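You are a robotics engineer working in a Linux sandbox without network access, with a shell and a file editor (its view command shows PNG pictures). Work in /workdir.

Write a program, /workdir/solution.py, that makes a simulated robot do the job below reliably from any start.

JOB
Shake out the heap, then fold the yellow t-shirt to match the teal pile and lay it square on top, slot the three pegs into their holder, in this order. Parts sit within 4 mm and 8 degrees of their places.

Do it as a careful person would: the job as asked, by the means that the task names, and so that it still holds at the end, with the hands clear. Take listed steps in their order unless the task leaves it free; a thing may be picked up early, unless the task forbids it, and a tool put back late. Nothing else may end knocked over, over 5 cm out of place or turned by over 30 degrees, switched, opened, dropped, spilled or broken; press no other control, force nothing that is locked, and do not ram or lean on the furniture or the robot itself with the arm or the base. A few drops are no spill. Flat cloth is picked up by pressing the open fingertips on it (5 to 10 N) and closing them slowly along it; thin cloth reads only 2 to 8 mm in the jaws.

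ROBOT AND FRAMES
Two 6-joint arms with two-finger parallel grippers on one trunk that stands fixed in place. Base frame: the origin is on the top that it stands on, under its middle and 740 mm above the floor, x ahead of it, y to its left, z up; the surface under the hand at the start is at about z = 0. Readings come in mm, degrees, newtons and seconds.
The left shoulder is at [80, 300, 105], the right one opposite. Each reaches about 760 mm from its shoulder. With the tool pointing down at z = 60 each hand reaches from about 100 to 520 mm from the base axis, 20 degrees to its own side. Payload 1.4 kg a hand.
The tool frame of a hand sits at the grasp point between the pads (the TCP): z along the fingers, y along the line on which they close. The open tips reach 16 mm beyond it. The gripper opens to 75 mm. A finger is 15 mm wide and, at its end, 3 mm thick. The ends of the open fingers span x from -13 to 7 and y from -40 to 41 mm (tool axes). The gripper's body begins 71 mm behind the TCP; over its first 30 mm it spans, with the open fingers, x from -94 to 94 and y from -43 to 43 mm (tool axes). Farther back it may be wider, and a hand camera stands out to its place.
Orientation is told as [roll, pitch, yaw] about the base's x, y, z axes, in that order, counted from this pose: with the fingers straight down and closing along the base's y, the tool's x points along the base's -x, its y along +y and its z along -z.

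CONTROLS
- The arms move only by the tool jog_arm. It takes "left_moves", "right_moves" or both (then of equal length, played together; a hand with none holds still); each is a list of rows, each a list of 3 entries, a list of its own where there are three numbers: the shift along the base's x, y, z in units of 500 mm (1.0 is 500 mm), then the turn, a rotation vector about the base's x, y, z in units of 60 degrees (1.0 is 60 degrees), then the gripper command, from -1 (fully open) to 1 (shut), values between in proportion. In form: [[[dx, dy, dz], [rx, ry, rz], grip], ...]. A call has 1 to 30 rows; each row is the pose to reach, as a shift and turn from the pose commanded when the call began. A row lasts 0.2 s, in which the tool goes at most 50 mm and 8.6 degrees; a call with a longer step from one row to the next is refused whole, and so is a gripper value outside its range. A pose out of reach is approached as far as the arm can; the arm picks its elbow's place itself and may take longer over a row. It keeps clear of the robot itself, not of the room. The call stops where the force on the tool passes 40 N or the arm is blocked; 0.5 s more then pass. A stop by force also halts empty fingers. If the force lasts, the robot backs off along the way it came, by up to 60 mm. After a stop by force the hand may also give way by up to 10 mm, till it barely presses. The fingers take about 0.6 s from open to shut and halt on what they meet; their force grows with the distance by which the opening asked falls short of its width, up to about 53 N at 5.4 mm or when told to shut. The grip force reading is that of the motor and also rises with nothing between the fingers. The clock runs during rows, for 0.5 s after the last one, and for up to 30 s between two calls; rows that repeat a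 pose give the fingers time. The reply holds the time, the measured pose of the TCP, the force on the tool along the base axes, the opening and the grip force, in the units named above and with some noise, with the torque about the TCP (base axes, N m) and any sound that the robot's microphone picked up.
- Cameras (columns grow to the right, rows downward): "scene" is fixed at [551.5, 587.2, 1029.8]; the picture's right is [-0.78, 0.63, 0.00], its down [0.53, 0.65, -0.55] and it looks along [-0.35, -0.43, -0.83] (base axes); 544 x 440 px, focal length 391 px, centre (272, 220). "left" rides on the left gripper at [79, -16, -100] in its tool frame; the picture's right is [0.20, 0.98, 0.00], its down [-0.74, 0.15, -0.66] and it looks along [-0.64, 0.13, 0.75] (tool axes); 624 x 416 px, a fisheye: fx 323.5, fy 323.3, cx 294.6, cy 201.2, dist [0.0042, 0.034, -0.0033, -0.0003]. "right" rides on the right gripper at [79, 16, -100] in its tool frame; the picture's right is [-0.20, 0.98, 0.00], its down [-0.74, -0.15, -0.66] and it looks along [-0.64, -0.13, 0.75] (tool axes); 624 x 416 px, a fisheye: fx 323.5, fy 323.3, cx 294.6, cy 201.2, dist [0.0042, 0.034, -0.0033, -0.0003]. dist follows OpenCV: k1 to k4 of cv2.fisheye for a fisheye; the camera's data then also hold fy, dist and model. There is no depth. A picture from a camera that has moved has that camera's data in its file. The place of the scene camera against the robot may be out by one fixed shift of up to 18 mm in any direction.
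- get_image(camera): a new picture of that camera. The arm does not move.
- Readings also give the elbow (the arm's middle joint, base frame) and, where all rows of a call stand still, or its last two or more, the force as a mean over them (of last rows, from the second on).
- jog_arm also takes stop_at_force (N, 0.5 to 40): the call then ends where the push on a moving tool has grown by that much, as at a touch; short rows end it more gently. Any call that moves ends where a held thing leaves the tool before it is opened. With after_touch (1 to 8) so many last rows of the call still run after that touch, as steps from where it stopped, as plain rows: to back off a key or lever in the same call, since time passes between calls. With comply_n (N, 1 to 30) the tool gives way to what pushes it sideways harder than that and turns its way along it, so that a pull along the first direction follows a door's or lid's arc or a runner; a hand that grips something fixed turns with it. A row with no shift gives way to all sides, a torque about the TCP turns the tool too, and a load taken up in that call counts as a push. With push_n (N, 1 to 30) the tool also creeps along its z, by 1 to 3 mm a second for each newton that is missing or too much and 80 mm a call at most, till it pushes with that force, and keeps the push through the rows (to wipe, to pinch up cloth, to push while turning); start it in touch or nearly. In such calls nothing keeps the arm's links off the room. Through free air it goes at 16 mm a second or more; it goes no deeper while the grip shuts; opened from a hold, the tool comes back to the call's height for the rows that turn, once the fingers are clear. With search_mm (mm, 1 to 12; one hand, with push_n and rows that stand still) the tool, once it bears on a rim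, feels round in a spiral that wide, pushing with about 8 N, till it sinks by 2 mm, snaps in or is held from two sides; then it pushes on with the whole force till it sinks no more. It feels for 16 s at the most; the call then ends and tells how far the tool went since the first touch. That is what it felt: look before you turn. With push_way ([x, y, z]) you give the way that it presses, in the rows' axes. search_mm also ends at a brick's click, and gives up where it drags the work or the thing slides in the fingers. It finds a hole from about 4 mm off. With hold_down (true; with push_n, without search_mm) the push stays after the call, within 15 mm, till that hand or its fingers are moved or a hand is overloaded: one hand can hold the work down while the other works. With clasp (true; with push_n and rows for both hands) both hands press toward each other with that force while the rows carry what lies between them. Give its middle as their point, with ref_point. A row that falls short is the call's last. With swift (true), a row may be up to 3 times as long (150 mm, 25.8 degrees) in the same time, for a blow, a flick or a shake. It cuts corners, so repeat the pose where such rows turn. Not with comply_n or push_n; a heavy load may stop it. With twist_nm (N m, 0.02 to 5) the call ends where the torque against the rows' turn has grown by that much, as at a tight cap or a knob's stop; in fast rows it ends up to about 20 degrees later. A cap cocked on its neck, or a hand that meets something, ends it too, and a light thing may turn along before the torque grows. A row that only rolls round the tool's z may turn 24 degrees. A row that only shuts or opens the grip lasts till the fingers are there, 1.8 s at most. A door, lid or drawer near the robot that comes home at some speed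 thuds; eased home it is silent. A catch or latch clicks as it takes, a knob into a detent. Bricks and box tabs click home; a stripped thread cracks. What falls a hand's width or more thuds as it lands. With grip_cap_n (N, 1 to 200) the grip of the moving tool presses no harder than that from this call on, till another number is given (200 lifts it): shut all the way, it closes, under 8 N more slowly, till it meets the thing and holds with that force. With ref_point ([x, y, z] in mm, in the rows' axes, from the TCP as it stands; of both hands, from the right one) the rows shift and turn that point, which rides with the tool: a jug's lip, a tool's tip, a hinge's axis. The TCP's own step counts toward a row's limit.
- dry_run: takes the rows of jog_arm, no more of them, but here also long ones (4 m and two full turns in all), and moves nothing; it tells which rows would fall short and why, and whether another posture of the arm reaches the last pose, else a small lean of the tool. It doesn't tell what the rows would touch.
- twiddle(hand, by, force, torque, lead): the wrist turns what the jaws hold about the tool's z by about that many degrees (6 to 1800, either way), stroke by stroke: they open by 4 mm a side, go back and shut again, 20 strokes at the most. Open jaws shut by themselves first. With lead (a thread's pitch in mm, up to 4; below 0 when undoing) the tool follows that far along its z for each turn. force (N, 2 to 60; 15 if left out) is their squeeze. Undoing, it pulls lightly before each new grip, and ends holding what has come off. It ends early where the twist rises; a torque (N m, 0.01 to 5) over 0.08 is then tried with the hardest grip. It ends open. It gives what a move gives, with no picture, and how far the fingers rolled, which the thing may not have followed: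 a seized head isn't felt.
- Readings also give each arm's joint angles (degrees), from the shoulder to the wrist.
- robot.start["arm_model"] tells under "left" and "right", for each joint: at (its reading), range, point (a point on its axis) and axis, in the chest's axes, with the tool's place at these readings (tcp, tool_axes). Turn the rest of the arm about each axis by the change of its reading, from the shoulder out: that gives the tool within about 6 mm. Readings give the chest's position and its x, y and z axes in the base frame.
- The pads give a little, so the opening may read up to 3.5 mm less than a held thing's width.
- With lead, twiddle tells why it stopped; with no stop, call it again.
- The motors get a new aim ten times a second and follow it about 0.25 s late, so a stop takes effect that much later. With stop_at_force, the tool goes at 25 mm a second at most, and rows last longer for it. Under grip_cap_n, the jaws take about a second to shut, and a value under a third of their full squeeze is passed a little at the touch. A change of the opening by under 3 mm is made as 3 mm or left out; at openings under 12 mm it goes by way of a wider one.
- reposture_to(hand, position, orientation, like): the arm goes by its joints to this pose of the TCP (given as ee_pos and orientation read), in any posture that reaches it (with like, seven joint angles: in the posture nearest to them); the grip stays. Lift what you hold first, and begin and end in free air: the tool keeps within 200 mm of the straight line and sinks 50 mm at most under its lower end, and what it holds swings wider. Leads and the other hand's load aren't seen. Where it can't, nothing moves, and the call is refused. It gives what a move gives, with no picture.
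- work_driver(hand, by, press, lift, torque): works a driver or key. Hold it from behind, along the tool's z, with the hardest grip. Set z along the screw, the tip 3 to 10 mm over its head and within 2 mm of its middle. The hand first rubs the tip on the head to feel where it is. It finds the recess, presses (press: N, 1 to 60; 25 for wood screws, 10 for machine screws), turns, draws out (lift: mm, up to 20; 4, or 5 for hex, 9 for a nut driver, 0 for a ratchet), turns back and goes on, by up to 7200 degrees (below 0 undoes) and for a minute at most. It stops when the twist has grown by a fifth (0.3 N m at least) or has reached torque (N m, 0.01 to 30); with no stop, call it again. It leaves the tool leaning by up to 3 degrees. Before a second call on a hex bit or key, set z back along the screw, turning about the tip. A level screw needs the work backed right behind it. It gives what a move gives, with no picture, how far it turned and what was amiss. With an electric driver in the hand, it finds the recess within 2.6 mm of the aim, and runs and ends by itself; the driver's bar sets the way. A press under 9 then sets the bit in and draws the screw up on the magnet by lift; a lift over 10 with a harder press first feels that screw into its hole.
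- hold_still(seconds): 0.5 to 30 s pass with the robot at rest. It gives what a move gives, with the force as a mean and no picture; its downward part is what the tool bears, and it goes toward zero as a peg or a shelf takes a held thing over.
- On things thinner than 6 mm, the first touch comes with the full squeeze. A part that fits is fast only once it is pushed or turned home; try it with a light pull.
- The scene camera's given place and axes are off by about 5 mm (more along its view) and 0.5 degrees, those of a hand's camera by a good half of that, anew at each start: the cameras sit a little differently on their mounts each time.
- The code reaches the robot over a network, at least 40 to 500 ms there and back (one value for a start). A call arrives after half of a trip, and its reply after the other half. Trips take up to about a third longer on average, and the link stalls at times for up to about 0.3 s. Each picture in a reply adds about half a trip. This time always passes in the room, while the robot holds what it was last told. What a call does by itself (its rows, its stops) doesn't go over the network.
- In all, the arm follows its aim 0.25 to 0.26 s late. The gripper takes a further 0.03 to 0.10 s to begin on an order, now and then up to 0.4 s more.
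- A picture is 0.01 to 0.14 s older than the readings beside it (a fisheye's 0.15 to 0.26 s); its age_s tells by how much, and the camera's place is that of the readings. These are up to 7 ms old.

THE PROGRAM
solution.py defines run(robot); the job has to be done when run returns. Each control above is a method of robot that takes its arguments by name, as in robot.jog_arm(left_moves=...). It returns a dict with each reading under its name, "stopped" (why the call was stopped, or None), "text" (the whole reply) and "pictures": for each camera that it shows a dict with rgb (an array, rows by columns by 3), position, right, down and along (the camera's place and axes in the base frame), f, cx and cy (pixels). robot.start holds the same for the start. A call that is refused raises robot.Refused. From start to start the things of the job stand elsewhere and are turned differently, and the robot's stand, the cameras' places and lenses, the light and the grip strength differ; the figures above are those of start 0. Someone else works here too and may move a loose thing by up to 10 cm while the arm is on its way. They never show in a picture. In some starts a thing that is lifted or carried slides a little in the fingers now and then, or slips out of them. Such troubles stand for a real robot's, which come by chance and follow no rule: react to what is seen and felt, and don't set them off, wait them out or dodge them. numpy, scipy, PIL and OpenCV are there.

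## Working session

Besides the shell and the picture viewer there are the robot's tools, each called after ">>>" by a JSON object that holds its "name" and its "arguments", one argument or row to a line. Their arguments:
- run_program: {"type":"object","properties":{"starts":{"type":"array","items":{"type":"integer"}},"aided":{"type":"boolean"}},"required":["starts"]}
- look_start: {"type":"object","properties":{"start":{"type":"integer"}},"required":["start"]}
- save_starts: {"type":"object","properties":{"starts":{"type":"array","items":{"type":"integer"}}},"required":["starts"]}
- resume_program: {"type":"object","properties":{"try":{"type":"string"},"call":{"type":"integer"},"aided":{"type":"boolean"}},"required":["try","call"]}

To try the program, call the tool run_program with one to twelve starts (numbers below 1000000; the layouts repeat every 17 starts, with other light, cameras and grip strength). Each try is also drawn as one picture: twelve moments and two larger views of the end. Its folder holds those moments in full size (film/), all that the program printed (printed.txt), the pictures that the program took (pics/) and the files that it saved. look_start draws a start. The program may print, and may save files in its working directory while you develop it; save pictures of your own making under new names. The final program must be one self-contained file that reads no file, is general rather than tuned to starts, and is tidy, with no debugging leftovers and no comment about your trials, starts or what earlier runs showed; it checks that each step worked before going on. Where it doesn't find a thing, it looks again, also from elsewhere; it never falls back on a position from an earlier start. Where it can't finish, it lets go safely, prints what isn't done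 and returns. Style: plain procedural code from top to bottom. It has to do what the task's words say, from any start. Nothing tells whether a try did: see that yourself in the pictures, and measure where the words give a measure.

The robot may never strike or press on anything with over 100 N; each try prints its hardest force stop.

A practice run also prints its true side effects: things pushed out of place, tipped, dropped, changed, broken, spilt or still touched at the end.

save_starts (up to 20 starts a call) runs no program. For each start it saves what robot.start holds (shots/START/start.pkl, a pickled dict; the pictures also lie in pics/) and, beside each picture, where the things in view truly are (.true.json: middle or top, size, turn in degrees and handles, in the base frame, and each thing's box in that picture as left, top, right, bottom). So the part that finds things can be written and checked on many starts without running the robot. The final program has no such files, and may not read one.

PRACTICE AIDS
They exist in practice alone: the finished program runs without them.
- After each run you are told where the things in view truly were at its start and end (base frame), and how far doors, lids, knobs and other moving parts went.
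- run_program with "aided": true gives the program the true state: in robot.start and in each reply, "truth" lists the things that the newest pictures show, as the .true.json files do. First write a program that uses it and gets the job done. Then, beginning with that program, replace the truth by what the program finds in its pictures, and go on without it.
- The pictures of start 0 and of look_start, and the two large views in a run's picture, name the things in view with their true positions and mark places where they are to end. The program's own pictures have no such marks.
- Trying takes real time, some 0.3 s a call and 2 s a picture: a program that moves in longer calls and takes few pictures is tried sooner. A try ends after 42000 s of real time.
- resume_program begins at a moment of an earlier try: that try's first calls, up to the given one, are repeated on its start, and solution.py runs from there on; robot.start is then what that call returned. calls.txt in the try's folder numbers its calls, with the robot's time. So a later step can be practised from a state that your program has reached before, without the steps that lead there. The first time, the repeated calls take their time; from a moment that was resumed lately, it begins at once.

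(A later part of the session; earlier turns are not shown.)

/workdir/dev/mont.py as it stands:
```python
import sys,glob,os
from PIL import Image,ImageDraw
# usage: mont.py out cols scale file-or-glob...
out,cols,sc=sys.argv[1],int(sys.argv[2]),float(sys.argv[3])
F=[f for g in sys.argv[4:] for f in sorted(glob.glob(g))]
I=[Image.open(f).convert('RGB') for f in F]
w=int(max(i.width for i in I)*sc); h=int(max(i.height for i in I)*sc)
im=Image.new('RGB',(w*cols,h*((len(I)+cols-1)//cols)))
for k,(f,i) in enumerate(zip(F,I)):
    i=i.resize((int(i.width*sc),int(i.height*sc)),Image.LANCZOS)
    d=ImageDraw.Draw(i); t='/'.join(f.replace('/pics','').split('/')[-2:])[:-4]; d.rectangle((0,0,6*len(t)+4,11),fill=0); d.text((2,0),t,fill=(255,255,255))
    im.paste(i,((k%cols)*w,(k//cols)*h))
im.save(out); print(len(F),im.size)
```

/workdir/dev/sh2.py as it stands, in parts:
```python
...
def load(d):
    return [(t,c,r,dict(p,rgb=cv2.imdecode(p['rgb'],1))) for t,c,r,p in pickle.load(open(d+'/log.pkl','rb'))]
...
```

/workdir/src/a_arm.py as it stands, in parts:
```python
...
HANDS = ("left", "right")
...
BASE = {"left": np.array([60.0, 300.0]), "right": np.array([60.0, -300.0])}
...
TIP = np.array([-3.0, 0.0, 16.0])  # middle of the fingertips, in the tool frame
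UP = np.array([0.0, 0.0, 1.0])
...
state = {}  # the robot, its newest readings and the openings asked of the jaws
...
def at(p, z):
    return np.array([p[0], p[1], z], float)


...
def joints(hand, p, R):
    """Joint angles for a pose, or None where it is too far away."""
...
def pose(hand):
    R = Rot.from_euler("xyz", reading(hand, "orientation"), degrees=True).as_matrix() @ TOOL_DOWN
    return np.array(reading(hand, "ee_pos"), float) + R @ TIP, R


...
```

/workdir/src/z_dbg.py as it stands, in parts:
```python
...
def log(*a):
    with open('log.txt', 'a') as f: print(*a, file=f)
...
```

View /tmp/a.jpg

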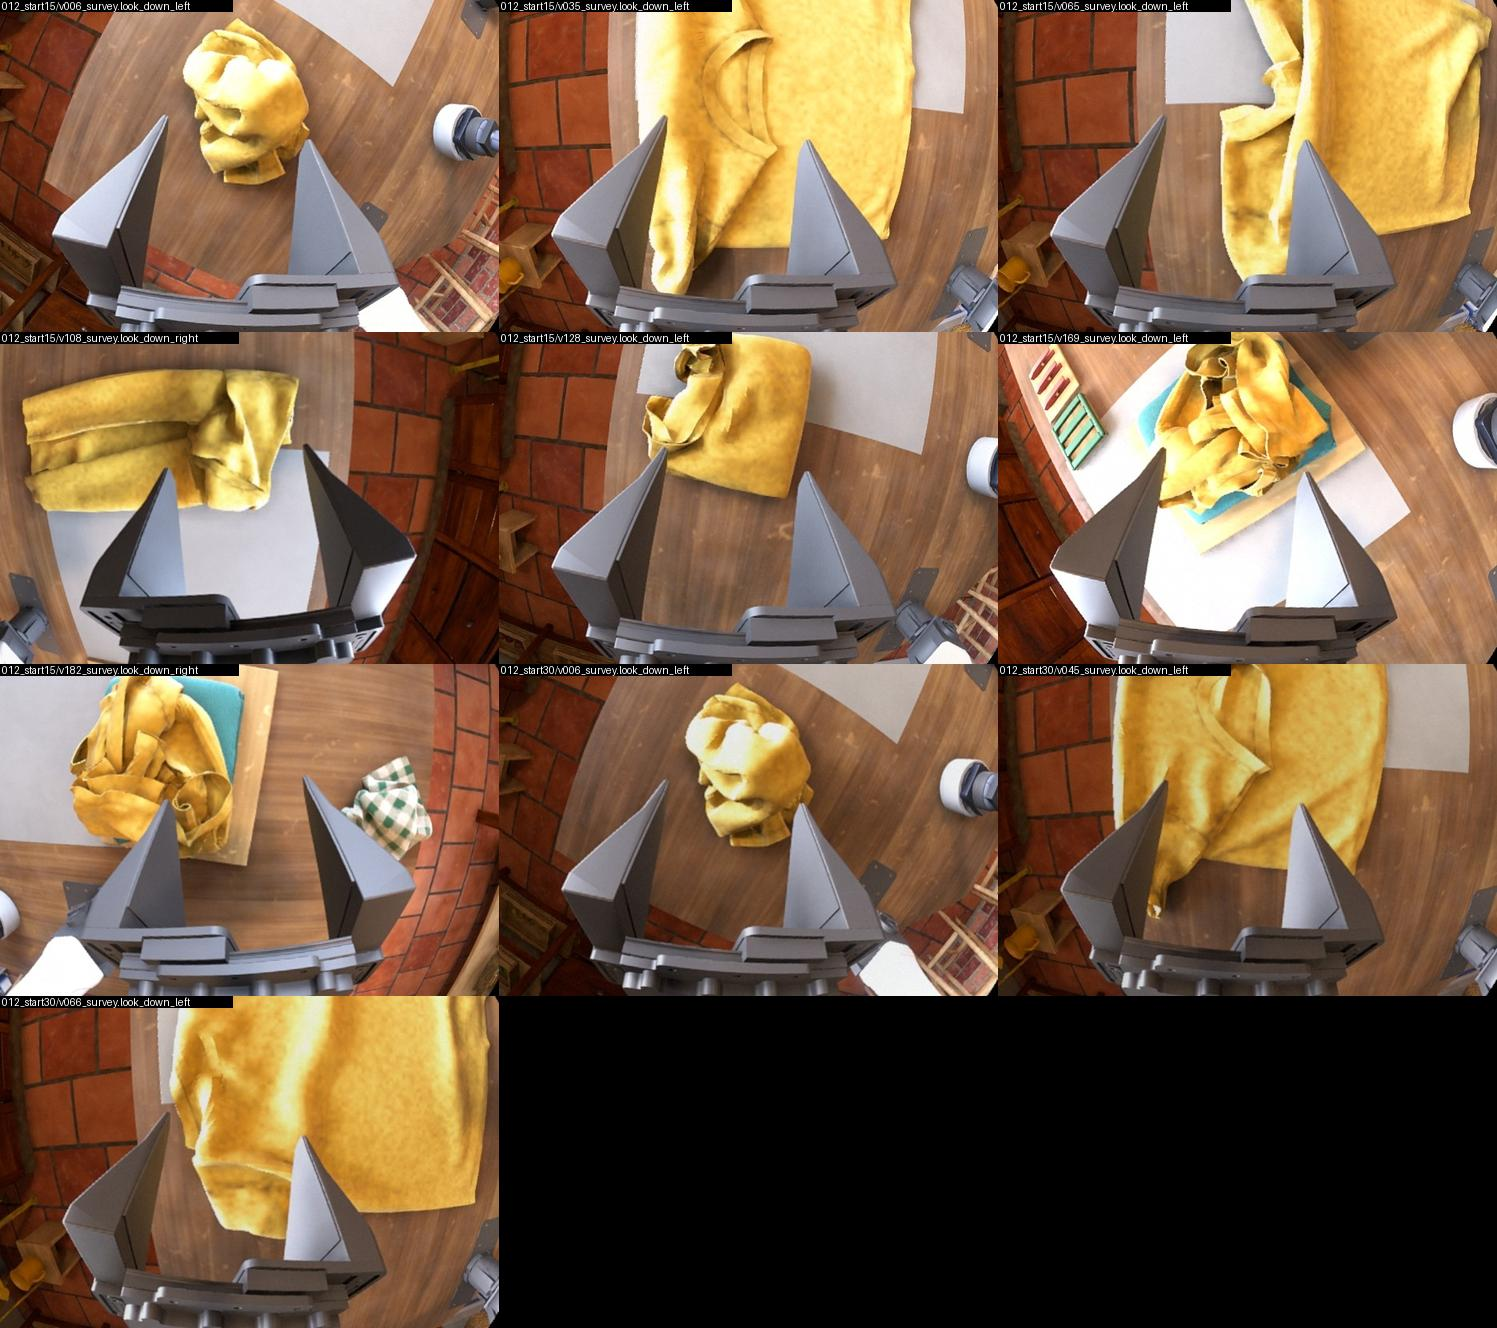

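```bash
cd /workdir/runs; python3 ../dev/mont.py /tmp/a.jpg 4 0.62 '012_start15/v11[4-9]*' '012_start15/v12[23]*' '012_start15/v14[679]*' '012_start15/v15*' '012_start15/v16[12]*'; grep -v TRUTH 012_start15/log.txt | cut -c1-200 | sed -n '/^#109/,$p' | head -90; grep TRUTH 012_start15/log.txt | grep -o "#[0-9]* \|'top_z': [0-9.]*\|'open[a-z_]*': [0-9.]*" | tr '\n' ' '
```

```text
16 (1544, 1088)
#109 park.fly t 108.7 wall 1329  
    left [142.8 524.7 150.8] err [ 1. -1.  1.] [0.1, -1.1, 70.1] F [0.4, 2.5, 1.0] w 18.6
    right [ 195.8 -674.5  141.5] err [-1.  1. -8.] [0.3, -10.5, -70.7] F [0.3, -0.2, -1.5] w 74.7
  gap 68.0 cost [3, 3]
#110 fold_in_half.take.pinch t 111.3 wall 1335  
    left [153.1 110.   49.4] err [-2. -1. -9.] [-7.3, 0.0, 1.8] F [0.1, -0.5, 0.7] w 35.6
    right [160.4 -62.3  57.3] err [-1. -5. -1.] [6.6, 0.1, 2.7] F [2.6, 1.8, 0.0] w 35.8
  refine left [155. 108.] [ 10.9 -13.7]
  refine right [161. -54.] [ 10.  -13.3]
#113 fold_in_half.take.pinch t 113.0 wall 1349  
    left [168.   88.6  10.7] err [ 2. -2.  7.] [-7.1, 0.1, 2.2] F [0.2, -0.6, 2.0] w 35.6
    right [174.5 -61.5   4.2] err [4. 2. 0.] [6.9, -0.2, 1.7] F [-0.3, -0.4, 3.0] w 35.8
#116 fold_in_half.take.pinch t 115.1 wall 1385  ['the left forearm leant on something, up to 17 N']
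    left [164.4  78.5   5.5] err [-4.  8. -5.] [-5.5, 1.3, 2.9] F [1.2, 10.3, 6.8] w 1.8
    right [167.3 -52.1   3.9] err [-6. -9. -0.] [5.6, 1.5, 1.6] F [-0.5, -8.4, 5.8] w 4.0
  gap 67.0 cost [22, 20]
#117 fold_in_half.fold_over.carry t 118.8 wall 1443  ['the left forearm leant on something, up to 16 N']
    left [504.7  82.7  22.1] err [ 2. -9.  0.] [-19.1, -1.0, 3.0] F [2.0, -0.3, 1.9] w 1.8
    right [477.4 -31.9  21.6] err [ 6.  9. -0.] [7.9, -7.6, 1.2] F [3.1, 1.9, 3.5] w 3.9
#120 fold_in_half.let_go t 120.6 wall 1484  
    left [505.6  81.9  20.4] err [ 1. -1. -2.] [-19.2, -0.8, 2.7] F [7.0, -1.4, 0.8] w 17.8
    right [477.2 -31.5  22. ] err [-0.  0.  0.] [8.0, -7.6, 1.1] F [0.7, -1.0, 0.7] w 19.8
#121 fold_in_half.let_go.go t 121.9 wall 1512  
    left [512.2 115.3  74.3] err [ 1.  2. -1.] [-20.3, -3.6, 2.7] F [1.7, 0.0, -0.6] w 17.8
    right [483.5 -62.6  73.5] err [-1. -0. -4.] [7.5, -7.6, 1.4] F [-5.5, -2.1, -2.6] w 19.9
#124 see_shirt.park.fly t 124.8 wall 1536  
    left [141.7 522.7 150.1] err [-0. -3.  0.] [-0.4, -0.9, 70.0] F [0.5, 3.2, 1.8] w 17.8
    right [ 194.3 -675.   150.1] err [-2.  1.  0.] [0.0, -11.0, -70.2] F [1.0, -4.0, 1.7] w 19.9
#126 survey.look_down.fly t 127.0 wall 1541  
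    left [437.4  67.3 167.9] err [-1. -0. -6.] [-6.0, 25.8, 85.1] F [-3.4, 0.8, -1.5] w 74.6
#127 survey.look_down.go t 127.9 wall 1543  
    left [437.4  67.3 168. ] err [0. 0. 0.] [-6.0, 25.8, 85.1] F [-3.2, 0.4, -2.3] w 74.6
#129 park.fly t 130.1 wall 1549  
    left [144.6 537.1 155.6] err [ 3. 12.  6.] [-0.2, -0.7, 70.4] F [1.4, 2.2, 0.9] w 74.6
    right [ -91.5 -488.6  151.2] err [ 3. -5.  1.] [0.0, -1.0, -129.3] F [-1.5, -1.4, 2.1] w 19.9
  pile [ 290. -497.] -0.0 216.0 178.0
#131 push_board.fly t 132.2 wall 1554  
    right [ 282.2 -629.9   87.4] err [-5.  2.  2.] [5.0, 4.2, -89.2] F [-2.2, 5.3, -1.7] w 60.0
  board edge 1.0000000000000036
#133 push_board.go t 133.8 wall 1562  
    right [ 289.1 -625.2    5.7] err [2. 2. 2.] [0.4, 12.3, -90.3] F [1.8, -2.7, 1.3] w 60.0
#135 push_board t 134.9 wall 1570  
    right [ 289.3 -624.8    4.7] err [ 0.  0. -1.] [0.4, 12.3, -90.2] F [3.1, -5.5, 5.3] w 59.8
#136 push_board.go t 138.4 wall 1588 stopped in row 15 (right hand): the force on the tool passed its limit at 40 N (the readings are from after the stop); the commanded pose is now the measured one 
    right [ 341.2 -390.2    4.3] err [ 46. -96.  -2.] [9.6, -7.6, -87.5] F [-1.2, -0.3, 14.4] w 59.8
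#138 push_board.go t 140.3 wall 1596  
    right [ 292.7 -319.6   85.3] err [-3.  4. -5.] [-1.3, 12.6, -90.3] F [0.3, 0.2, -2.3] w 60.0
#139 see_shirt.park.fly t 141.9 wall 1599  
    left [141.5 524.6 149.7] err [-1. -1. -0.] [-0.2, -0.7, 70.2] F [0.8, 2.5, 1.2] w 74.6
    right [ 189.4 -680.   152.4] err [-7. -4.  2.] [0.4, -10.8, -70.0] F [1.3, -1.3, 1.3] w 60.0
  pile [ 287. -209.] -4.9 215.0 169.0
#142 stack.fly t 145.0 wall 1607  
    left [ 217.7 -148.2  103.6] err [ 5. -4. -1.] [-15.7, -0.5, -5.2] F [-2.2, 4.8, -1.1] w 39.6
    right [ 207.3 -259.1  100.1] err [ 4.  2. -5.] [15.5, 0.3, -5.1] F [1.3, -0.6, 0.9] w 39.9
  pile corner left [ 187. -116.] [12.4 -6.5]
  pile corner right [ 173. -285.] [ 5.2 -9.2]
  gap 70.0 cost [4, 4]
#145 stack.take.pinch t 147.7 wall 1627  
    left [499.9 116.3  58.4] err [-6.  4.  0.] [-10.4, -4.9, 0.9] F [-7.1, 2.4, -2.4] w 39.6
    right [478.  -40.1  59.6] err [-1.  4.  2.] [10.8, -5.3, 0.5] F [-5.9, -2.9, -2.0] w 39.9
  refine left [510. 109.] [-6. -4.]
  refine right [484. -40.] [ -1. -18.]
#148 stack.take.pinch t 149.1 wall 1657  
    left [500.3 110.   59.8] err [1. 1. 2.] [-10.5, -5.2, 0.3] F [-5.2, 2.0, -1.6] w 39.6
    right [478.9 -63.   58.3] err [ 0. -1.  0.] [10.2, -4.8, -0.9] F [5.9, 2.6, 0.9] w 39.9
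  refine left [504. 105.] [-2. -2.]
  refine right [483. -58.] [28.  1.]
#151 stack.take.pinch t 150.6 wall 1686  
    left [496.3 106.5  55.4] err [-1. -0. -2.] [-10.3, -4.5, 0.1] F [2.9, -0.9, 0.3] w 39.6
    right [507.4 -62.3  59.4] err [ 1. -1.  1.] [12.2, -8.4, -1.1] F [-4.0, -2.7, -1.4] w 39.9
#152 stack.take.pinch t 151.8 wall 1699  
    left [502.1  96.2   8.8] err [-0. -1.  5.] [-10.6, -4.9, 0.4] F [-1.4, 1.3, 1.0] w 39.6
    right [511.8 -51.5   5.8] err [ 1. -1.  2.] [11.1, -6.2, -0.1] F [2.6, 1.1, 5.9] w 39.9
#155 stack.take.pinch t 153.7 wall 1745  ["right hand out of reach, approached as far as the arm can: row 4 (row 4: the arm can't take that pose from this posture; short by 1.0 mm and 0.0 degrees)"]
    left [502.2  76.8   4.8] err [ 0.  1. -4.] [-10.5, -4.9, 0.6] F [-4.5, 4.7, 7.2] w 5.8
    right [512.7 -32.5   4.8] err [ 1. -1. -1.] [11.2, -6.8, -0.1] F [1.7, 0.3, 6.7] w 3.3
#156 stack.carry.go t 155.7 wall 1794  
    left [386.6  79.7 231.1] err [ 2.  1. -8.] [-24.5, -13.3, 1.0] F [-1.7, 0.8, -3.2] w 5.6
    right [386.  -31.7 230.9] err [ 2.  3. -8.] [25.3, -11.8, -0.8] F [3.1, 1.3, 1.5] w 3.2
#158 stack.carry.go t 158.7 wall 1843  
    left [ 414.3 -172.9  226.3] err [-3. -2. -3.] [-46.1, -24.0, 1.6] F [1.2, -2.0, 1.5] w 5.6
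    right [ 405.5 -286.8  230.5] err [-2. -3.  1.] [19.2, -19.6, -5.6] F [0.2, 0.4, 1.5] w 3.2
#160 stack.carry.go t 161.4 wall 1965  
    left [ 239.9 -161.4   71. ] err [ 6. -7.  8.] [-18.1, -1.7, -5.1] F [4.9, -4.3, 4.8] w 4.1
    right [ 224.4 -268.8   65.6] err [ 1. -1.  3.] [16.4, -0.2, -4.7] F [1.9, -1.1, 1.0] w 3.2
#163 stack.let_go t 162.8 wall 2072  
    left [ 237.  -158.7   69.6] err [-3.  3. -1.] [-17.4, -1.1, -4.8] F [2.6, -1.5, 2.8] w 20.1
    right [ 224.  -269.3   65.7] err [-0. -0.  0.] [16.5, -0.3, -4.8] F [1.8, -0.2, 0.1] w 19.2
#164 stack.let_go.go t 164.1 wall 2131  
    left [ 235.5 -128.9  121.8] err [-4.  1. -3.] [-16.5, -0.5, -4.4] F [-3.3, 4.0, -1.5] w 20.1
#2  'top_z': 115.0 #3  'top_z': 115.0 #37  'top_z': 30.0 #55  'top_z': 358.0 #67  'top_z': 36.0 #86  'top_z': 45.0 #105  'top_z': 51.0 #125  'top_z': 70.0 #130  'top_z': 70.0 #140  'top_z': 70.0 #141  'top_z': 70.0 #157  'top_z': 245.0 #159  'top_z': 251.0 #171  'top_z': 123.0 #184  'top_z': 120.0 
```

View /tmp/a.jpg

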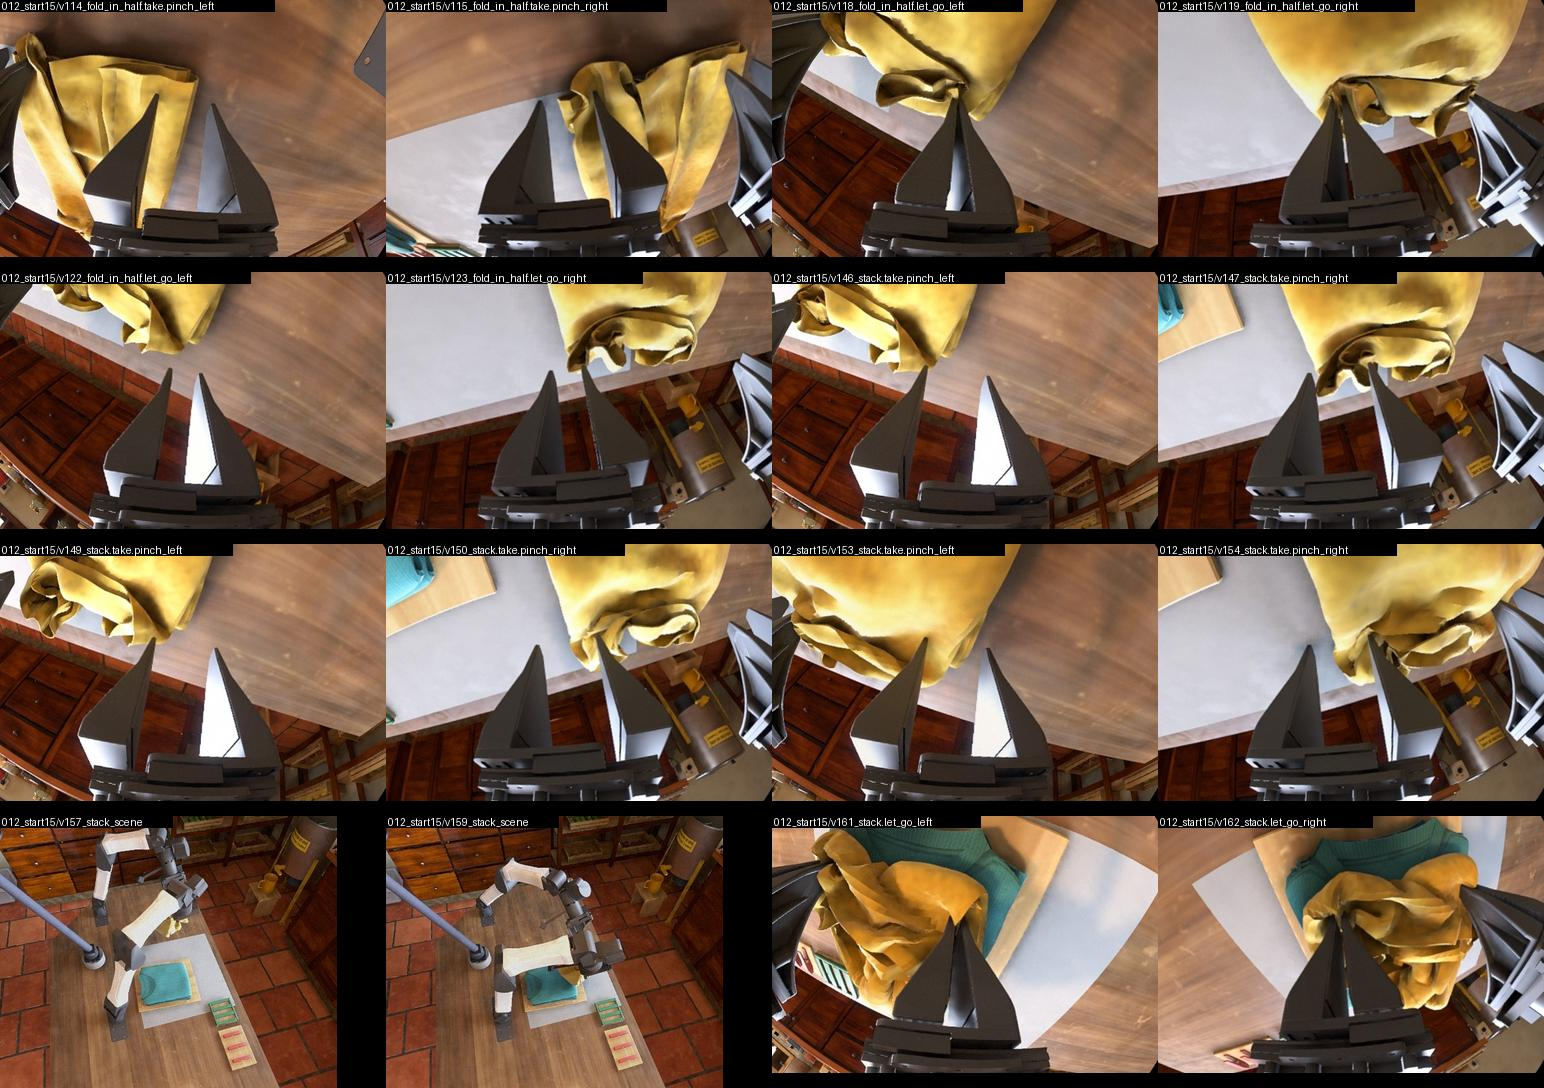

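```bash
cd /workdir/runs; for s in 1 4 15 16 18 21 30 33; do echo == $s; grep -v TRUTH 012_start$s/log.txt | awk '/^#/{n=$1" "$2} /refine/{printf "%s | ", $0} /MISS|STOP/{print n, $0}' | sed 's/  refine //g; s/  */ /g' | cut -c1-520; done
```

```text
== 1
left [319. 286.] [-27.9 -10.5] | right [421. 75.] [ 4.8 -5.6] | left [291. 276.] [ 0.7 -1.8] | right [426. 69.] [1.3 0.5] | left [280. 180.] [-4. 9.] | right [ 270. -132.] [ 0. -1.] | left [489. 219.] [20.3 7.5] | right [160. 166.] [ 1.7 -1.4] | left [509. 226.] [-9.2 1.5] | right [161. 164.] [ 1.4 -0.1] | right [ 444. -192.] [-15.9 -1.6] | left [ 153. -144.] [2.3 3.9] | #85 fold_side.fold_over.carry STOPPED the cloth slipped from the fingers
== 4
left [319. 286.] [-33.5 -10.3] | right [421. 75.] [10. 21.4] | left [285. 276.] [-2.2 -2.4] | right [431. 96.] [0. 3.4] | left [297. 226.] [ 3.9 -22.7] | right [275. -78.] [ 13. -25.5] | left [301. 204.] [ 1. -0.6] | right [ 288. -103.] [ 1.5 -2.6] | right [ 474. -161.] [ 22.2 -21.1] | left [ 159. -108.] [ 14.3 -13.9] | right [ 496. -182.] [-2.9 -1.2] | left [ 174. -121.] [ 0.9 -5.7] | left [437. 306.] [ -3.7 -24.5] | right [140. 214.] [ 1. -28.] | left [433. 281.] [ 0.6 -1.5] | right [141. 186.] [ 0.1 -0.5] | #91 
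left [434. 280.] [-0. 2.6] | right [141. 186.] [-0.8 2.6] | #99 fold_side.take.pinch MISS ['left', 'right']
left [434. 283.] [ 0.4 -1.5] | right [140. 188.] [0.8 3.3] | #107 fold_side.take.pinch MISS ['left', 'right']
#108 fold_side.take.go STOPPED the fingers do not get hold of the cloth
== 15
left [319. 286.] [-31.5 -9.1] | right [421. 75.] [2.7 0.3] | left [288. 277.] [ 0.2 -1.6] | right [424. 75.] [ 0.7 -0.7] | left [286. 192.] [ 8. -7.] | right [ 286. -116.] [ 6. -17.] | left [294. 185.] [1. 0.] | right [ 292. -133.] [-1. 0.] | #47 drop_collar.take.pinch MISS ['left']
left [295. 185.] [ 1. -6.] | right [ 450. -191.] [ 2.9 -12.4] | left [ 151. -116.] [ 1.5 -33.8] | right [ 453. -203.] [-0.7 0.5] | left [ 152. -150.] [1.5 4.4] | left [465. 261.] [ 20.4 -22.6] | right [148. 176.] [ 15.5 -16.5] | left [485. 238.] [3. 3.5] | right [163. 160.] [-2.6 0.7] | left [155. 108.] [ 10.9 -13.7] | right [161. -54.] [ 10. -13.3] | left [510. 109.] [-6. -4.] | right [484. -40.] [ -1. -18.] | left [504. 105.] [-2. -2.] | right [483. -58.] [28. 1.] | 
== 16
left [319. 286.] [24.1 -7.3] | right [421. 75.] [6.5 9.6] | left [343. 279.] [-36.7 -6.1] | right [427. 85.] [-1.3 -0.7] | left [266. 182.] [21. -5.] | right [ 276. -132.] [20.5 3. ] | left [287. 177.] [ 1. -1.] | right [ 296. -129.] [ 1. -3.] | #49 drop_collar.take.pinch MISS ['left']
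left [288. 176.] [-2. -1.4] | #56 drop_collar.carry.go STOPPED the cloth slipped from the fingers
== 18
left [319. 286.] [-29.2 -13.2] | right [421. 75.] [ 3.7 -1.7] | left [290. 273.] [ 2. -1.4] | right [425. 73.] [0.8 0.7] | left [271. 185.] [22.8 3.5] | right [ 250. -130.] [24.2 -0.7] | left [294. 188.] [-0.1 1.1] | right [ 274. -130.] [-0.5 0.7] | #47 drop_collar.take.pinch MISS ['left']
left [293. 189.] [-1.8 0.5] | left [470. 251.] [15.4 0.6] | #68 fold_side.take.pinch STOPPED the cloth is not where it was seen
== 21
left [319. 286.] [-35.2 -11.8] | right [421. 75.] [12.6 20.3] | left [284. 274.] [ 1.5 -0. ] | right [434. 95.] [-0.6 3.2] | left [283. 202.] [14.2 0.9] | right [ 262. -112.] [21.3 2.3] | left [297. 203.] [0.5 0. ] | right [ 283. -109.] [ 0.4 -0.8] | right [ 413. -177.] [37.8 -2. ] | left [ 142. -144.] [22.7 8.6] | right [ 451. -179.] [-0.6 -1.4] | left [ 165. -135.] [-2.6 -0.1] | #71 fold_side.take.pinch MISS ['right']
right [ 451. -180.] [-15.6 5.5] | left [436. 263.] [ 4.5 -9.7] | right [131. 164.] [-2.7 16. ] | #93 fold_side.take.pinch MISS ['left', 'right']
left [441. 253.] [1.2 1.4] | right [128. 180.] [-0.8 -0.9] | #101 fold_side.take.pinch MISS ['left', 'right']
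left [442. 254.] [0.4 0.4] | right [127. 179.] [-0.1 1. ] | #109 fold_side.take.pinch MISS ['left', 'right']
#110 fold_side.take.go STOPPED the fingers do not get hold of the cloth
== 30
left [319. 286.] [-19.4 -8.2] | right [421. 75.] [ 7.2 22.4] | left [300. 278.] [ 0.2 -1. ] | right [428. 97.] [10.2 8.6] | #16 take.pinch MISS ['right']
right [438. 106.] [-47.3 -24.7] | right [391. 81.] [25.4 15.2] | left [350. 152.] [ 5.1 -16. ] | right [ 314. -158.] [ 8. -3.] | left [428. 197.] [ -3.3 -35.2] | right [154. 180.] [ 0.2 -5. ] | left [425. 162.] [-55.2 -22.8] | right [154. 175.] [0.1 0. ] | #79 fold_side.take.pinch MISS ['left', 'right']
left [369. 139.] [-59.7 4.6] | right [155. 175.] [2.4 1. ] | left [310. 144.] [-3.6 -2.3] | right [157. 176.] [ 0.3 -2. ] | #90 fold_side.take.pinch MISS ['left', 'right']
#92 fold_side.take.pinch STOPPED the cloth is not where it was seen
== 33
left [319. 286.] [-10.6 -15.7] | right [421. 75.] [-0.3 13.3] | left [308. 270.] [1.1 1.2] | right [421. 88.] [-0.3 0.3] | left [272. 184.] [ 12. -20.] | right [ 278. -122.] [ 9. -10.] | left [284. 164.] [-2. -1.] | right [ 287. -132.] [-0. -1.8] | left [465. 224.] [ -1.2 -45.1] | right [157. 193.] [ -1.1 -10.1] | left [464. 179.] [-1.1 0.2] | right [156. 182.] [1.1 0.5] | #72 fold_side.take.pinch MISS ['left', 'right']
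left [463. 179.] [ 1.1 -1.1] | right [157. 183.] [0.1 0.1] | #80 fold_side.take.pinch MISS ['right']
right [157. 183.] [ 5.8 10. ] | #86 fold_side.take.pinch MISS ['right']
#87 fold_side.take.go STOPPED the fingers do not get hold of the cloth
```

```bash
cd /workdir/runs; python3 ../dev/mont.py /tmp/a.jpg 4 0.62 '012_start15/v04[2356]*' '012_start15/v05[02]*' '012_start16/v04[4-9]*' '012_start16/v05[24]*' '012_start25/v01[12]*' '012_start30/v01[4-9]*'
```

```text
17 (1544, 1285)
```

View /tmp/a.jpg

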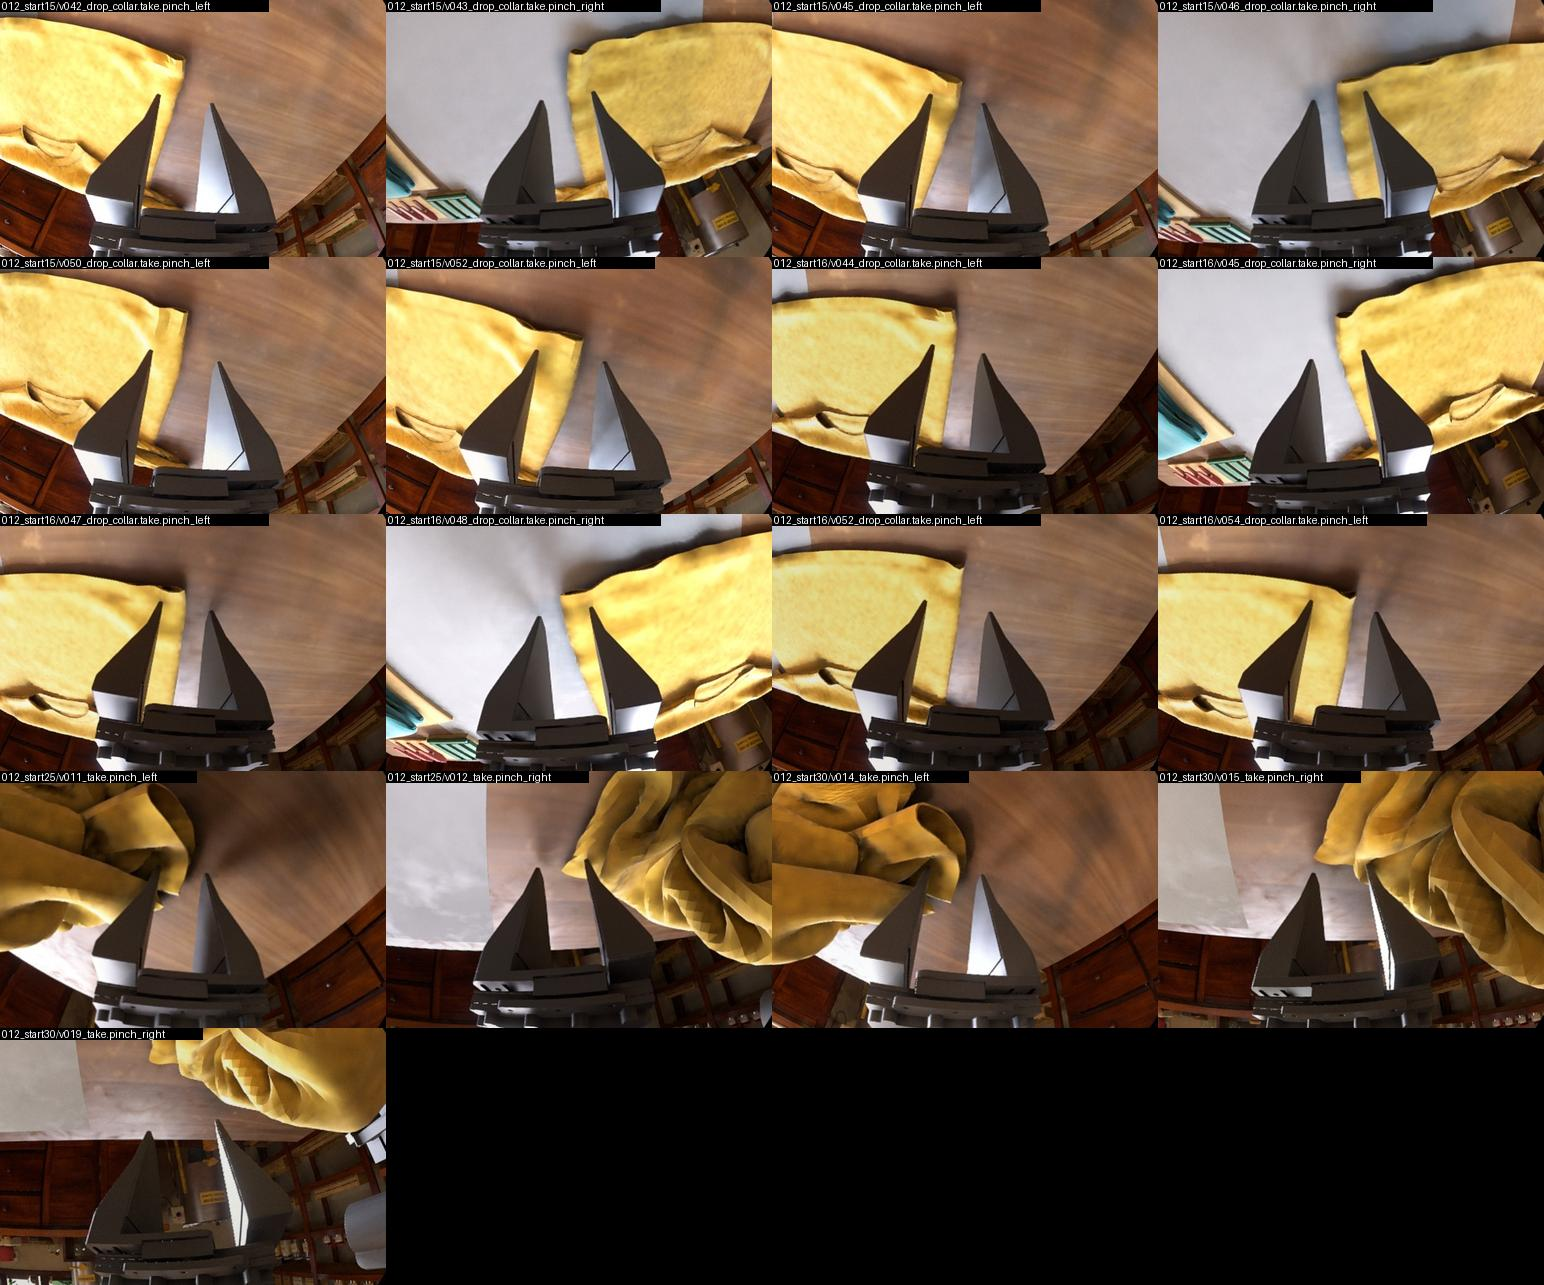

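```bash
cd /workdir/runs; for s in 4 21 33 30; do echo == $s; grep -v TRUTH 012_start$s/log.txt | grep -B7 -m2 "MISS \['left', 'right'\]" | grep -v refine | cut -c1-330; done; echo; sed -n 1,14p 012_start15/calls.txt | cut -c1-250; grep -n "push_n" 012_start15/calls.txt | head -3 | cut -c1-400
```

```text
== 4
#88 fold_side.take.pinch t 84.9 wall 1178  ["right hand out of reach, approached as far as the arm can: row 1 (row 1: the arm would meet the robot's body; short by 17.0 mm and 1.0 degrees)"]
    left [433.3 283.9  46.7] err [-1.  6. 43.] [-5.0, 0.1, 4.2] F [0.4, -0.2, 1.2] w 32.0
    right [124.3 199.7  66. ] err [-17.  16.  62.] [-2.8, 40.6, -169.7] F [-1.7, 1.4, 11.1] w 32.2
#91 fold_side.take.pinch t 86.9 wall 1188  
    left [433.8 266.6  40.8] err [-1. -1. -6.] [-5.2, 0.0, 4.3] F [-0.2, 1.0, 0.8] w 0.0
    right [128.5 181.1  54.7] err [  0.  -3. -11.] [-0.5, 39.9, -167.5] F [-1.1, 3.9, 0.3] w 0.0
MISS ['left', 'right']
--
#96 fold_side.take.pinch t 90.5 wall 1201  ["right hand out of reach, approached as far as the arm can: row 1 (row 1: the arm would meet the robot's body; short by 22.0 mm and 1.0 degrees)"]
    left [433.4 277.7  41.9] err [-1.  2. 38.] [-5.1, -0.1, 4.3] F [3.7, -1.4, 0.6] w 41.9
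    right [111.3 174.7  57.5] err [-31.  -7.  54.] [4.1, 39.7, -163.6] F [1.2, -3.7, 0.3] w 41.9
#99 fold_side.take.pinch t 92.5 wall 1210  
    left [434.7 257.4  37.1] err [-0.  1. -5.] [-5.2, 0.1, 3.7] F [0.5, 1.0, 1.1] w 0.0
    right [119.8 154.8  51.8] err [ 4.  0. -6.] [4.5, 39.6, -163.6] F [-2.2, 4.1, -0.5] w 0.0
MISS ['left', 'right']
== 21
#90 fold_side.take.pinch t 77.8 wall 1079  ["right hand out of reach, approached as far as the arm can: row 2 (row 2: the arm would meet the robot's body; short by 22.0 mm and 1.0 degrees)"]
    left [440.9 252.8  25.5] err [ 0.  2. 21.] [-5.0, 0.1, -4.7] F [-1.6, -0.2, 0.8] w 32.5
    right [107.3 161.4  37.5] err [-21. -17.  33.] [-6.0, 39.9, -176.4] F [1.2, -4.1, 0.1] w 31.6
#93 fold_side.take.pinch t 79.5 wall 1100  
    left [439.3 236.3  19.1] err [-0. -1. -6.] [-5.0, 0.1, -4.7] F [0.6, -0.7, 1.2] w 0.0
    right [114.4 147.2  31.6] err [ 5.  2. -6.] [-6.2, 39.9, -176.9] F [-1.3, 2.7, -0.2] w 0.0
MISS ['left', 'right']
--
#98 fold_side.take.pinch t 83.0 wall 1117 stopped in row 1 (right hand): the arm was blocked (arm near the robot's body); the commanded pose is now the measured one ["right hand out of reach, approached as far as the arm can: row 1 (row 1: the arm would meet the robot's body; short by 19.0 mm and 1.0 degrees)"]
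    left [440.2 250.4  57.5] err [-1.  3. 53.] [-5.0, 0.2, -4.1] F [0.4, -0.2, -0.2] w 42.0
    right [ 99.4 165.8  53.8] err [-29.  -6.  50.] [-1.8, 40.1, -174.3] F [0.9, -1.7, 0.3] w 42.0
#101 fold_side.take.pinch t 84.7 wall 1125  
    left [437.8 229.2  52.6] err [-1. -0. -5.] [-5.1, 0.2, -4.6] F [-0.6, 0.4, 0.6] w 0.0
    right [105.8 144.8  47.7] err [ 4. -0. -6.] [-1.3, 40.2, -174.2] F [-1.6, 3.9, -0.6] w 0.0
MISS ['left', 'right']
== 33
#69 fold_side.take.pinch t 62.8 wall 873  ['right hand out of reach, approached as far as the arm can: row 1 (row 1: the arm would meet the other arm; short by 18.0 mm and 0.0 degrees)']
    left [457.3 182.5  39.2] err [-5.  6. 35.] [-5.4, -9.9, -15.9] F [-3.0, 0.4, 0.4] w 32.4
    right [191.9 161.4  43.4] err [ 30. -18.  39.] [5.3, 40.0, -18.1] F [3.4, 4.4, -0.1] w 32.0
#72 fold_side.take.pinch t 64.5 wall 903  
    left [453.1 166.6  32.9] err [ 0. -1. -6.] [-5.4, -10.0, -16.0] F [3.2, 0.3, 1.1] w 0.0
    right [183.3 147.9  40.3] err [-3.  1. -3.] [5.4, 40.2, -18.3] F [2.3, 4.1, -0.2] w 0.0
MISS ['left', 'right']
== 30
    right [158.2 167.7  55.3] err [-1. -1. -3.] [4.6, 5.2, -0.5] F [-0.1, -1.3, -1.0] w 32.0
#76 fold_side.take.pinch t 67.0 wall 1035  ['left hand out of reach, approached as far as the arm can: row 1 (row 1: the arm would meet the other arm; short by 19.0 mm and 0.0 degrees)']
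    left [397.  177.9  49.1] err [27. 41. 45.] [-16.7, -29.2, -8.0] F [2.4, -0.1, 0.1] w 32.0
    right [157.3 169.1  44.5] err [ 3. -4. 41.] [4.5, 5.3, -0.6] F [2.5, 7.0, 0.2] w 32.0
#79 fold_side.take.pinch t 68.8 wall 1043  
    left [393.6 161.   46.6] err [ 1. -2. -2.] [-16.7, -29.3, -7.7] F [-1.9, 0.5, -1.7] w 0.0
    right [156.9 154.2  38.7] err [-0.  1. -6.] [4.7, 5.2, -0.9] F [0.5, 4.2, 1.0] w 0.0
MISS ['left', 'right']
--
#87 fold_side.take.pinch t 74.1 wall 1066  ['left hand out of reach, approached as far as the arm can: row 4 (row 4: the arm would meet the other arm; short by 14.0 mm and 1.0 degrees)']
    left [316.5 154.7  26. ] err [11. 20. 22.] [-5.0, -21.4, -17.0] F [4.1, 5.6, 5.0] w 42.1
    right [147.4 137.5  22.4] err [-10. -30.  18.] [-1.0, -3.2, -0.4] F [-0.5, -3.2, -2.5] w 41.3
#90 fold_side.take.pinch t 75.8 wall 1087  
    left [309.2 133.9  23.5] err [-2. -0. -2.] [-5.4, -21.0, -16.7] F [1.7, 9.9, -4.3] w 0.0
    right [149.8 124.8  16.3] err [ 3.  8. -6.] [0.5, -3.8, -0.4] F [-1.9, -1.6, 5.6] w 0.0
MISS ['left', 'right']

1 1.6 s jog_arm
2 1.8 s get_image
3 2.0 s get_image
4 4.0 s jog_arm
5 4.8 s jog_arm
6 4.9 s get_image
7 8.1 s jog_arm
8 8.2 s get_image
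9 8.4 s get_image
10 9.5 s jog_arm
11 9.7 s get_image
12 9.9 s get_image
13 11.2 s jog_arm
14 11.3 s get_image
```

```bash
cd /workdir/runs; grep -rl "dry_run" */solution.py | head -3; grep -h -i -m6 "row" 002_start3/printed.txt | cut -c1-400; cat /workdir/start0/pics/000_scene.json | head -30 | tr -d '\n ' ; python3 - <<'E'
import pickle
s=pickle.load(open('/workdir/shots/0/start.pkl','rb'))
print(s.keys()); print(s['arm_model']['left'])
E
cat 012_start*/log.txt | grep -o "\[['\"].*\]$" | grep -v "^\[.*err" | sed 's/[0-9.]\+/N/g' | sort | uniq -c | sort -rn | cut -c1-260
```

```text
002_start3/solution.py
005_start1/solution.py
005_start13/solution.py
left hand would fall short: row 1 (row 1: the arm can't take that pose from this posture; short by 292.0 mm and 0.0 degrees; no clear posture reaches the last pose from here)
{"position":[551.5,587.2,1029.8],"right":[-0.7759,0.6309,0.0],"down":[0.5262,0.6472,-0.5515],"along":[-0.3479,-0.4279,-0.8342],"f":391.0,"cx":272.0,"cy":220.0,"age_s":0.044}dict_keys(['stopped', 'text', 'time_s', 'left_ee_pos', 'left_orientation', 'left_wrist_force', 'left_wrist_torque', 'left_grip_width', 'left_grip_force', 'left_joint angles', 'left_elbow', 'right_ee_pos', 'right_orientation', 'right_wrist_force', 'right_wrist_torque', 'right_grip_width', 'right_grip_force', 'right_joint angles', 'right_elbow', 'chest position', 'chest axes', 'pictures', 'arm_model'])
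{'at': [0.29, 24.73, 0.0, 72.71, 82.27, 89.74, 0.43], 'range': [[-148.0, 173.0], [-88.0, 118.0], [0.0, 0.0], [2.0, 175.0], [-88.0, 88.0], [2.0, 178.0], [-118.0, 118.0]], 'point': [[60.0, 300.0, -40.9], [80.0, 299.9, 0.0], [80.0, 299.9, 0.0], [190.4, 299.3, 239.8], [441.1, 298.0, 267.6], [481.0, 297.9, 193.8], [441.7, 297.9, 158.3]], 'axis': [[0.0, 0.0, -1.0], [0.0051, 1.0, 0.0], [0.0, 0.0, 0.0], [0.0051, 1.0, 0.0], [0.0051, 1.0, 0.0], [1.0, -0.0051, 0.005], [-0.005, 0.0046, 1.0]], 'slides': [False, False, False, False, False, False, False], 'tcp': [398.3, 297.2, 27.1], 'tool_axes': [[-1.0, -0.0023, -0.005], [-0.0023, 1.0, -0.0046], [0.005, -0.0046, -1.0]]}
     13 ["right hand out of reach, approached as far as the arm can: row N (row N: the arm would meet the robot's body; short by N mm and N degrees)"]
      9 ['left', 'right']
      5 ['right']
      4 ['left hand out of reach, approached as far as the arm can: row N (row N: the arm would meet the other arm; short by N mm and N degrees)']
      3 ['right hand out of reach, approached as far as the arm can: row N (row N: the arm would meet the other arm; short by N mm and N degrees)']
      3 ['left']
      2 ['the left forearm leant on something, up to N N']
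      2 ["right hand out of reach, approached as far as the arm can: row N (row N: the arm can't take that pose from this posture; short by N mm and N degrees)"]
      1 ['right hand out of reach, approached as far as the arm can: row N (row N: joint N at its end (N is at the shoulder); short by N mm and N degrees)']
      1 ['left hand out of reach, approached as far as the arm can: row N (row N: the arm would meet the other arm; short by N mm and N degrees)', 'right hand out of reach, approached as far as the arm can: row N (row N: the arm would meet the other arm; short
      1 ['left hand out of reach, approached as far as the arm can: row N (row N: joint N at its end (N is at the shoulder); short by N mm and N degrees)']
      1 ["left hand out of reach, approached as far as the arm can: row N (row N: the arm would meet the robot's body; short by N mm and N degrees)"]
```

```bash
cd /workdir/src; cat > fk.py <<'E'
def frames(hand, q):
    q = np.radians(q); out = np.array([np.cos(q[0]), np.sin(q[0]), 0]); left = np.array([-out[1], out[0], 0])
    def F(a): return np.array([out*np.cos(a) - UP*np.sin(a), left, out*np.sin(a) + UP*np.cos(a)]).T
    sh = at(BASE[hand], 105) + 20*out; A = F(q[1]); el = sh + 264*A[:, 2]
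    B = F(q[1]+q[2]-np.radians(13.77)); w1 = el + 252.2*B[:, 2]
    C = F(q[1]+q[2]+q[3]); w2 = w1 + 73.9*C[:, 2]
    z = np.cos(q[4])*C[:, 2] + np.sin(q[4])*left; x0 = C[:, 0]; y0 = np.cross(z, x0)
    D = np.array([x0, y0, z]).T
    R = np.array([x0*np.cos(q[5]) + y0*np.sin(q[5]), -x0*np.sin(q[5]) + y0*np.cos(q[5]), z]).T
    return [(sh, A), (el, B), (w1, C), (w2, D), (w2 + D @ [43.5, 0, 166.5] + R @ TIP, R)]
def fk(hand, q): return frames(hand, q)[-1]
E
cat > /tmp/t.py <<'E'
exec(open('/workdir/src/a_arm.py').read()+open('/workdir/src/fk.py').read())
import pickle
err=[];err2=[]
for d in ('012_start15','012_start4'):
  for t,c,r,p in pickle.load(open(f'/workdir/runs/{d}/log.pkl','rb')):
    state['readings']=r
    for h in HANDS:
        q=np.array(r[h+'_joint angles']); q=np.array([-q[0],q[1],q[3],q[4],q[5]-90,q[6]]); P,R=pose(h); j=joints(h,P,R)
        err.append(np.r_[q,j])
err=np.array(err); np.set_printoptions(suppress=True,precision=1,linewidth=200); print(err[::23])
for row in err[::23]:
    P,R=fk('left',row[6:]); print(np.abs(joints('left',P,R)-row[6:]).max().round(1),end=' ')
E
python3 /tmp/t.py
```

```text
[[  69.6    2.    94.3   82.7    0.4    0.1   69.6    2.    94.4   82.7    0.4   -0.2]
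 [  -4.7   61.4   19.7   85.    -0.4    5.2    4.6   60.8   20.9   84.4    0.4    5.2]
 [ -17.7   17.1   41.1   72.3   -0.9   19.2  -17.7   16.8   41.6   72.    -0.8  -19.2]
 [ -11.8   41.8   71.1   67.3   -5.    -1.7   11.8   41.6   71.4   67.2    5.    -1.7]
 [  -4.9   13.6  121.     6.7   -7.4   -1.2   -4.8   13.5  121.1    6.7   -7.4    1.2]
 [ -29.3   53.9   45.7   70.    -3.4   27.9   29.3   53.7   46.1   69.8    3.4   27.9]
 [ -63.4   38.4   56.4   71.6   -7.8   59.1  -63.5   38.2   56.7   71.4   -7.8  -59.1]
 [   6.7  -14.4  128.7   66.1  -16.4   -2.    -6.7  -14.5  128.8   66.1   16.4   -2.1]
 [   2.5   -6.9   93.8   80.3  -24.   106.1    2.3   -6.8   93.7   80.4  -23.9 -106.2]
 [  -4.8   55.2   32.1   77.6   -0.2    5.1    4.9   55.    32.5   77.5    0.1    5.1]
 [ -39.6  -20.3  131.3   68.4    0.    39.8  -39.7  -20.4  131.3   68.5   -0.1  -39.9]
 [ -54.8   60.8   32.4   49.2  -12.6   29.4   54.8   60.6   33.    48.9   12.5   29.4]
 [  -0.4   32.5   78.2   68.8   -5.1    4.8   -0.4   32.3   78.3   68.8   -5.1   -4.7]]
0.0 0.6 2.5 0.2 0.2 3.5 10.6 0.4 14.3 0.4 9.4 3.7 0.5 
```

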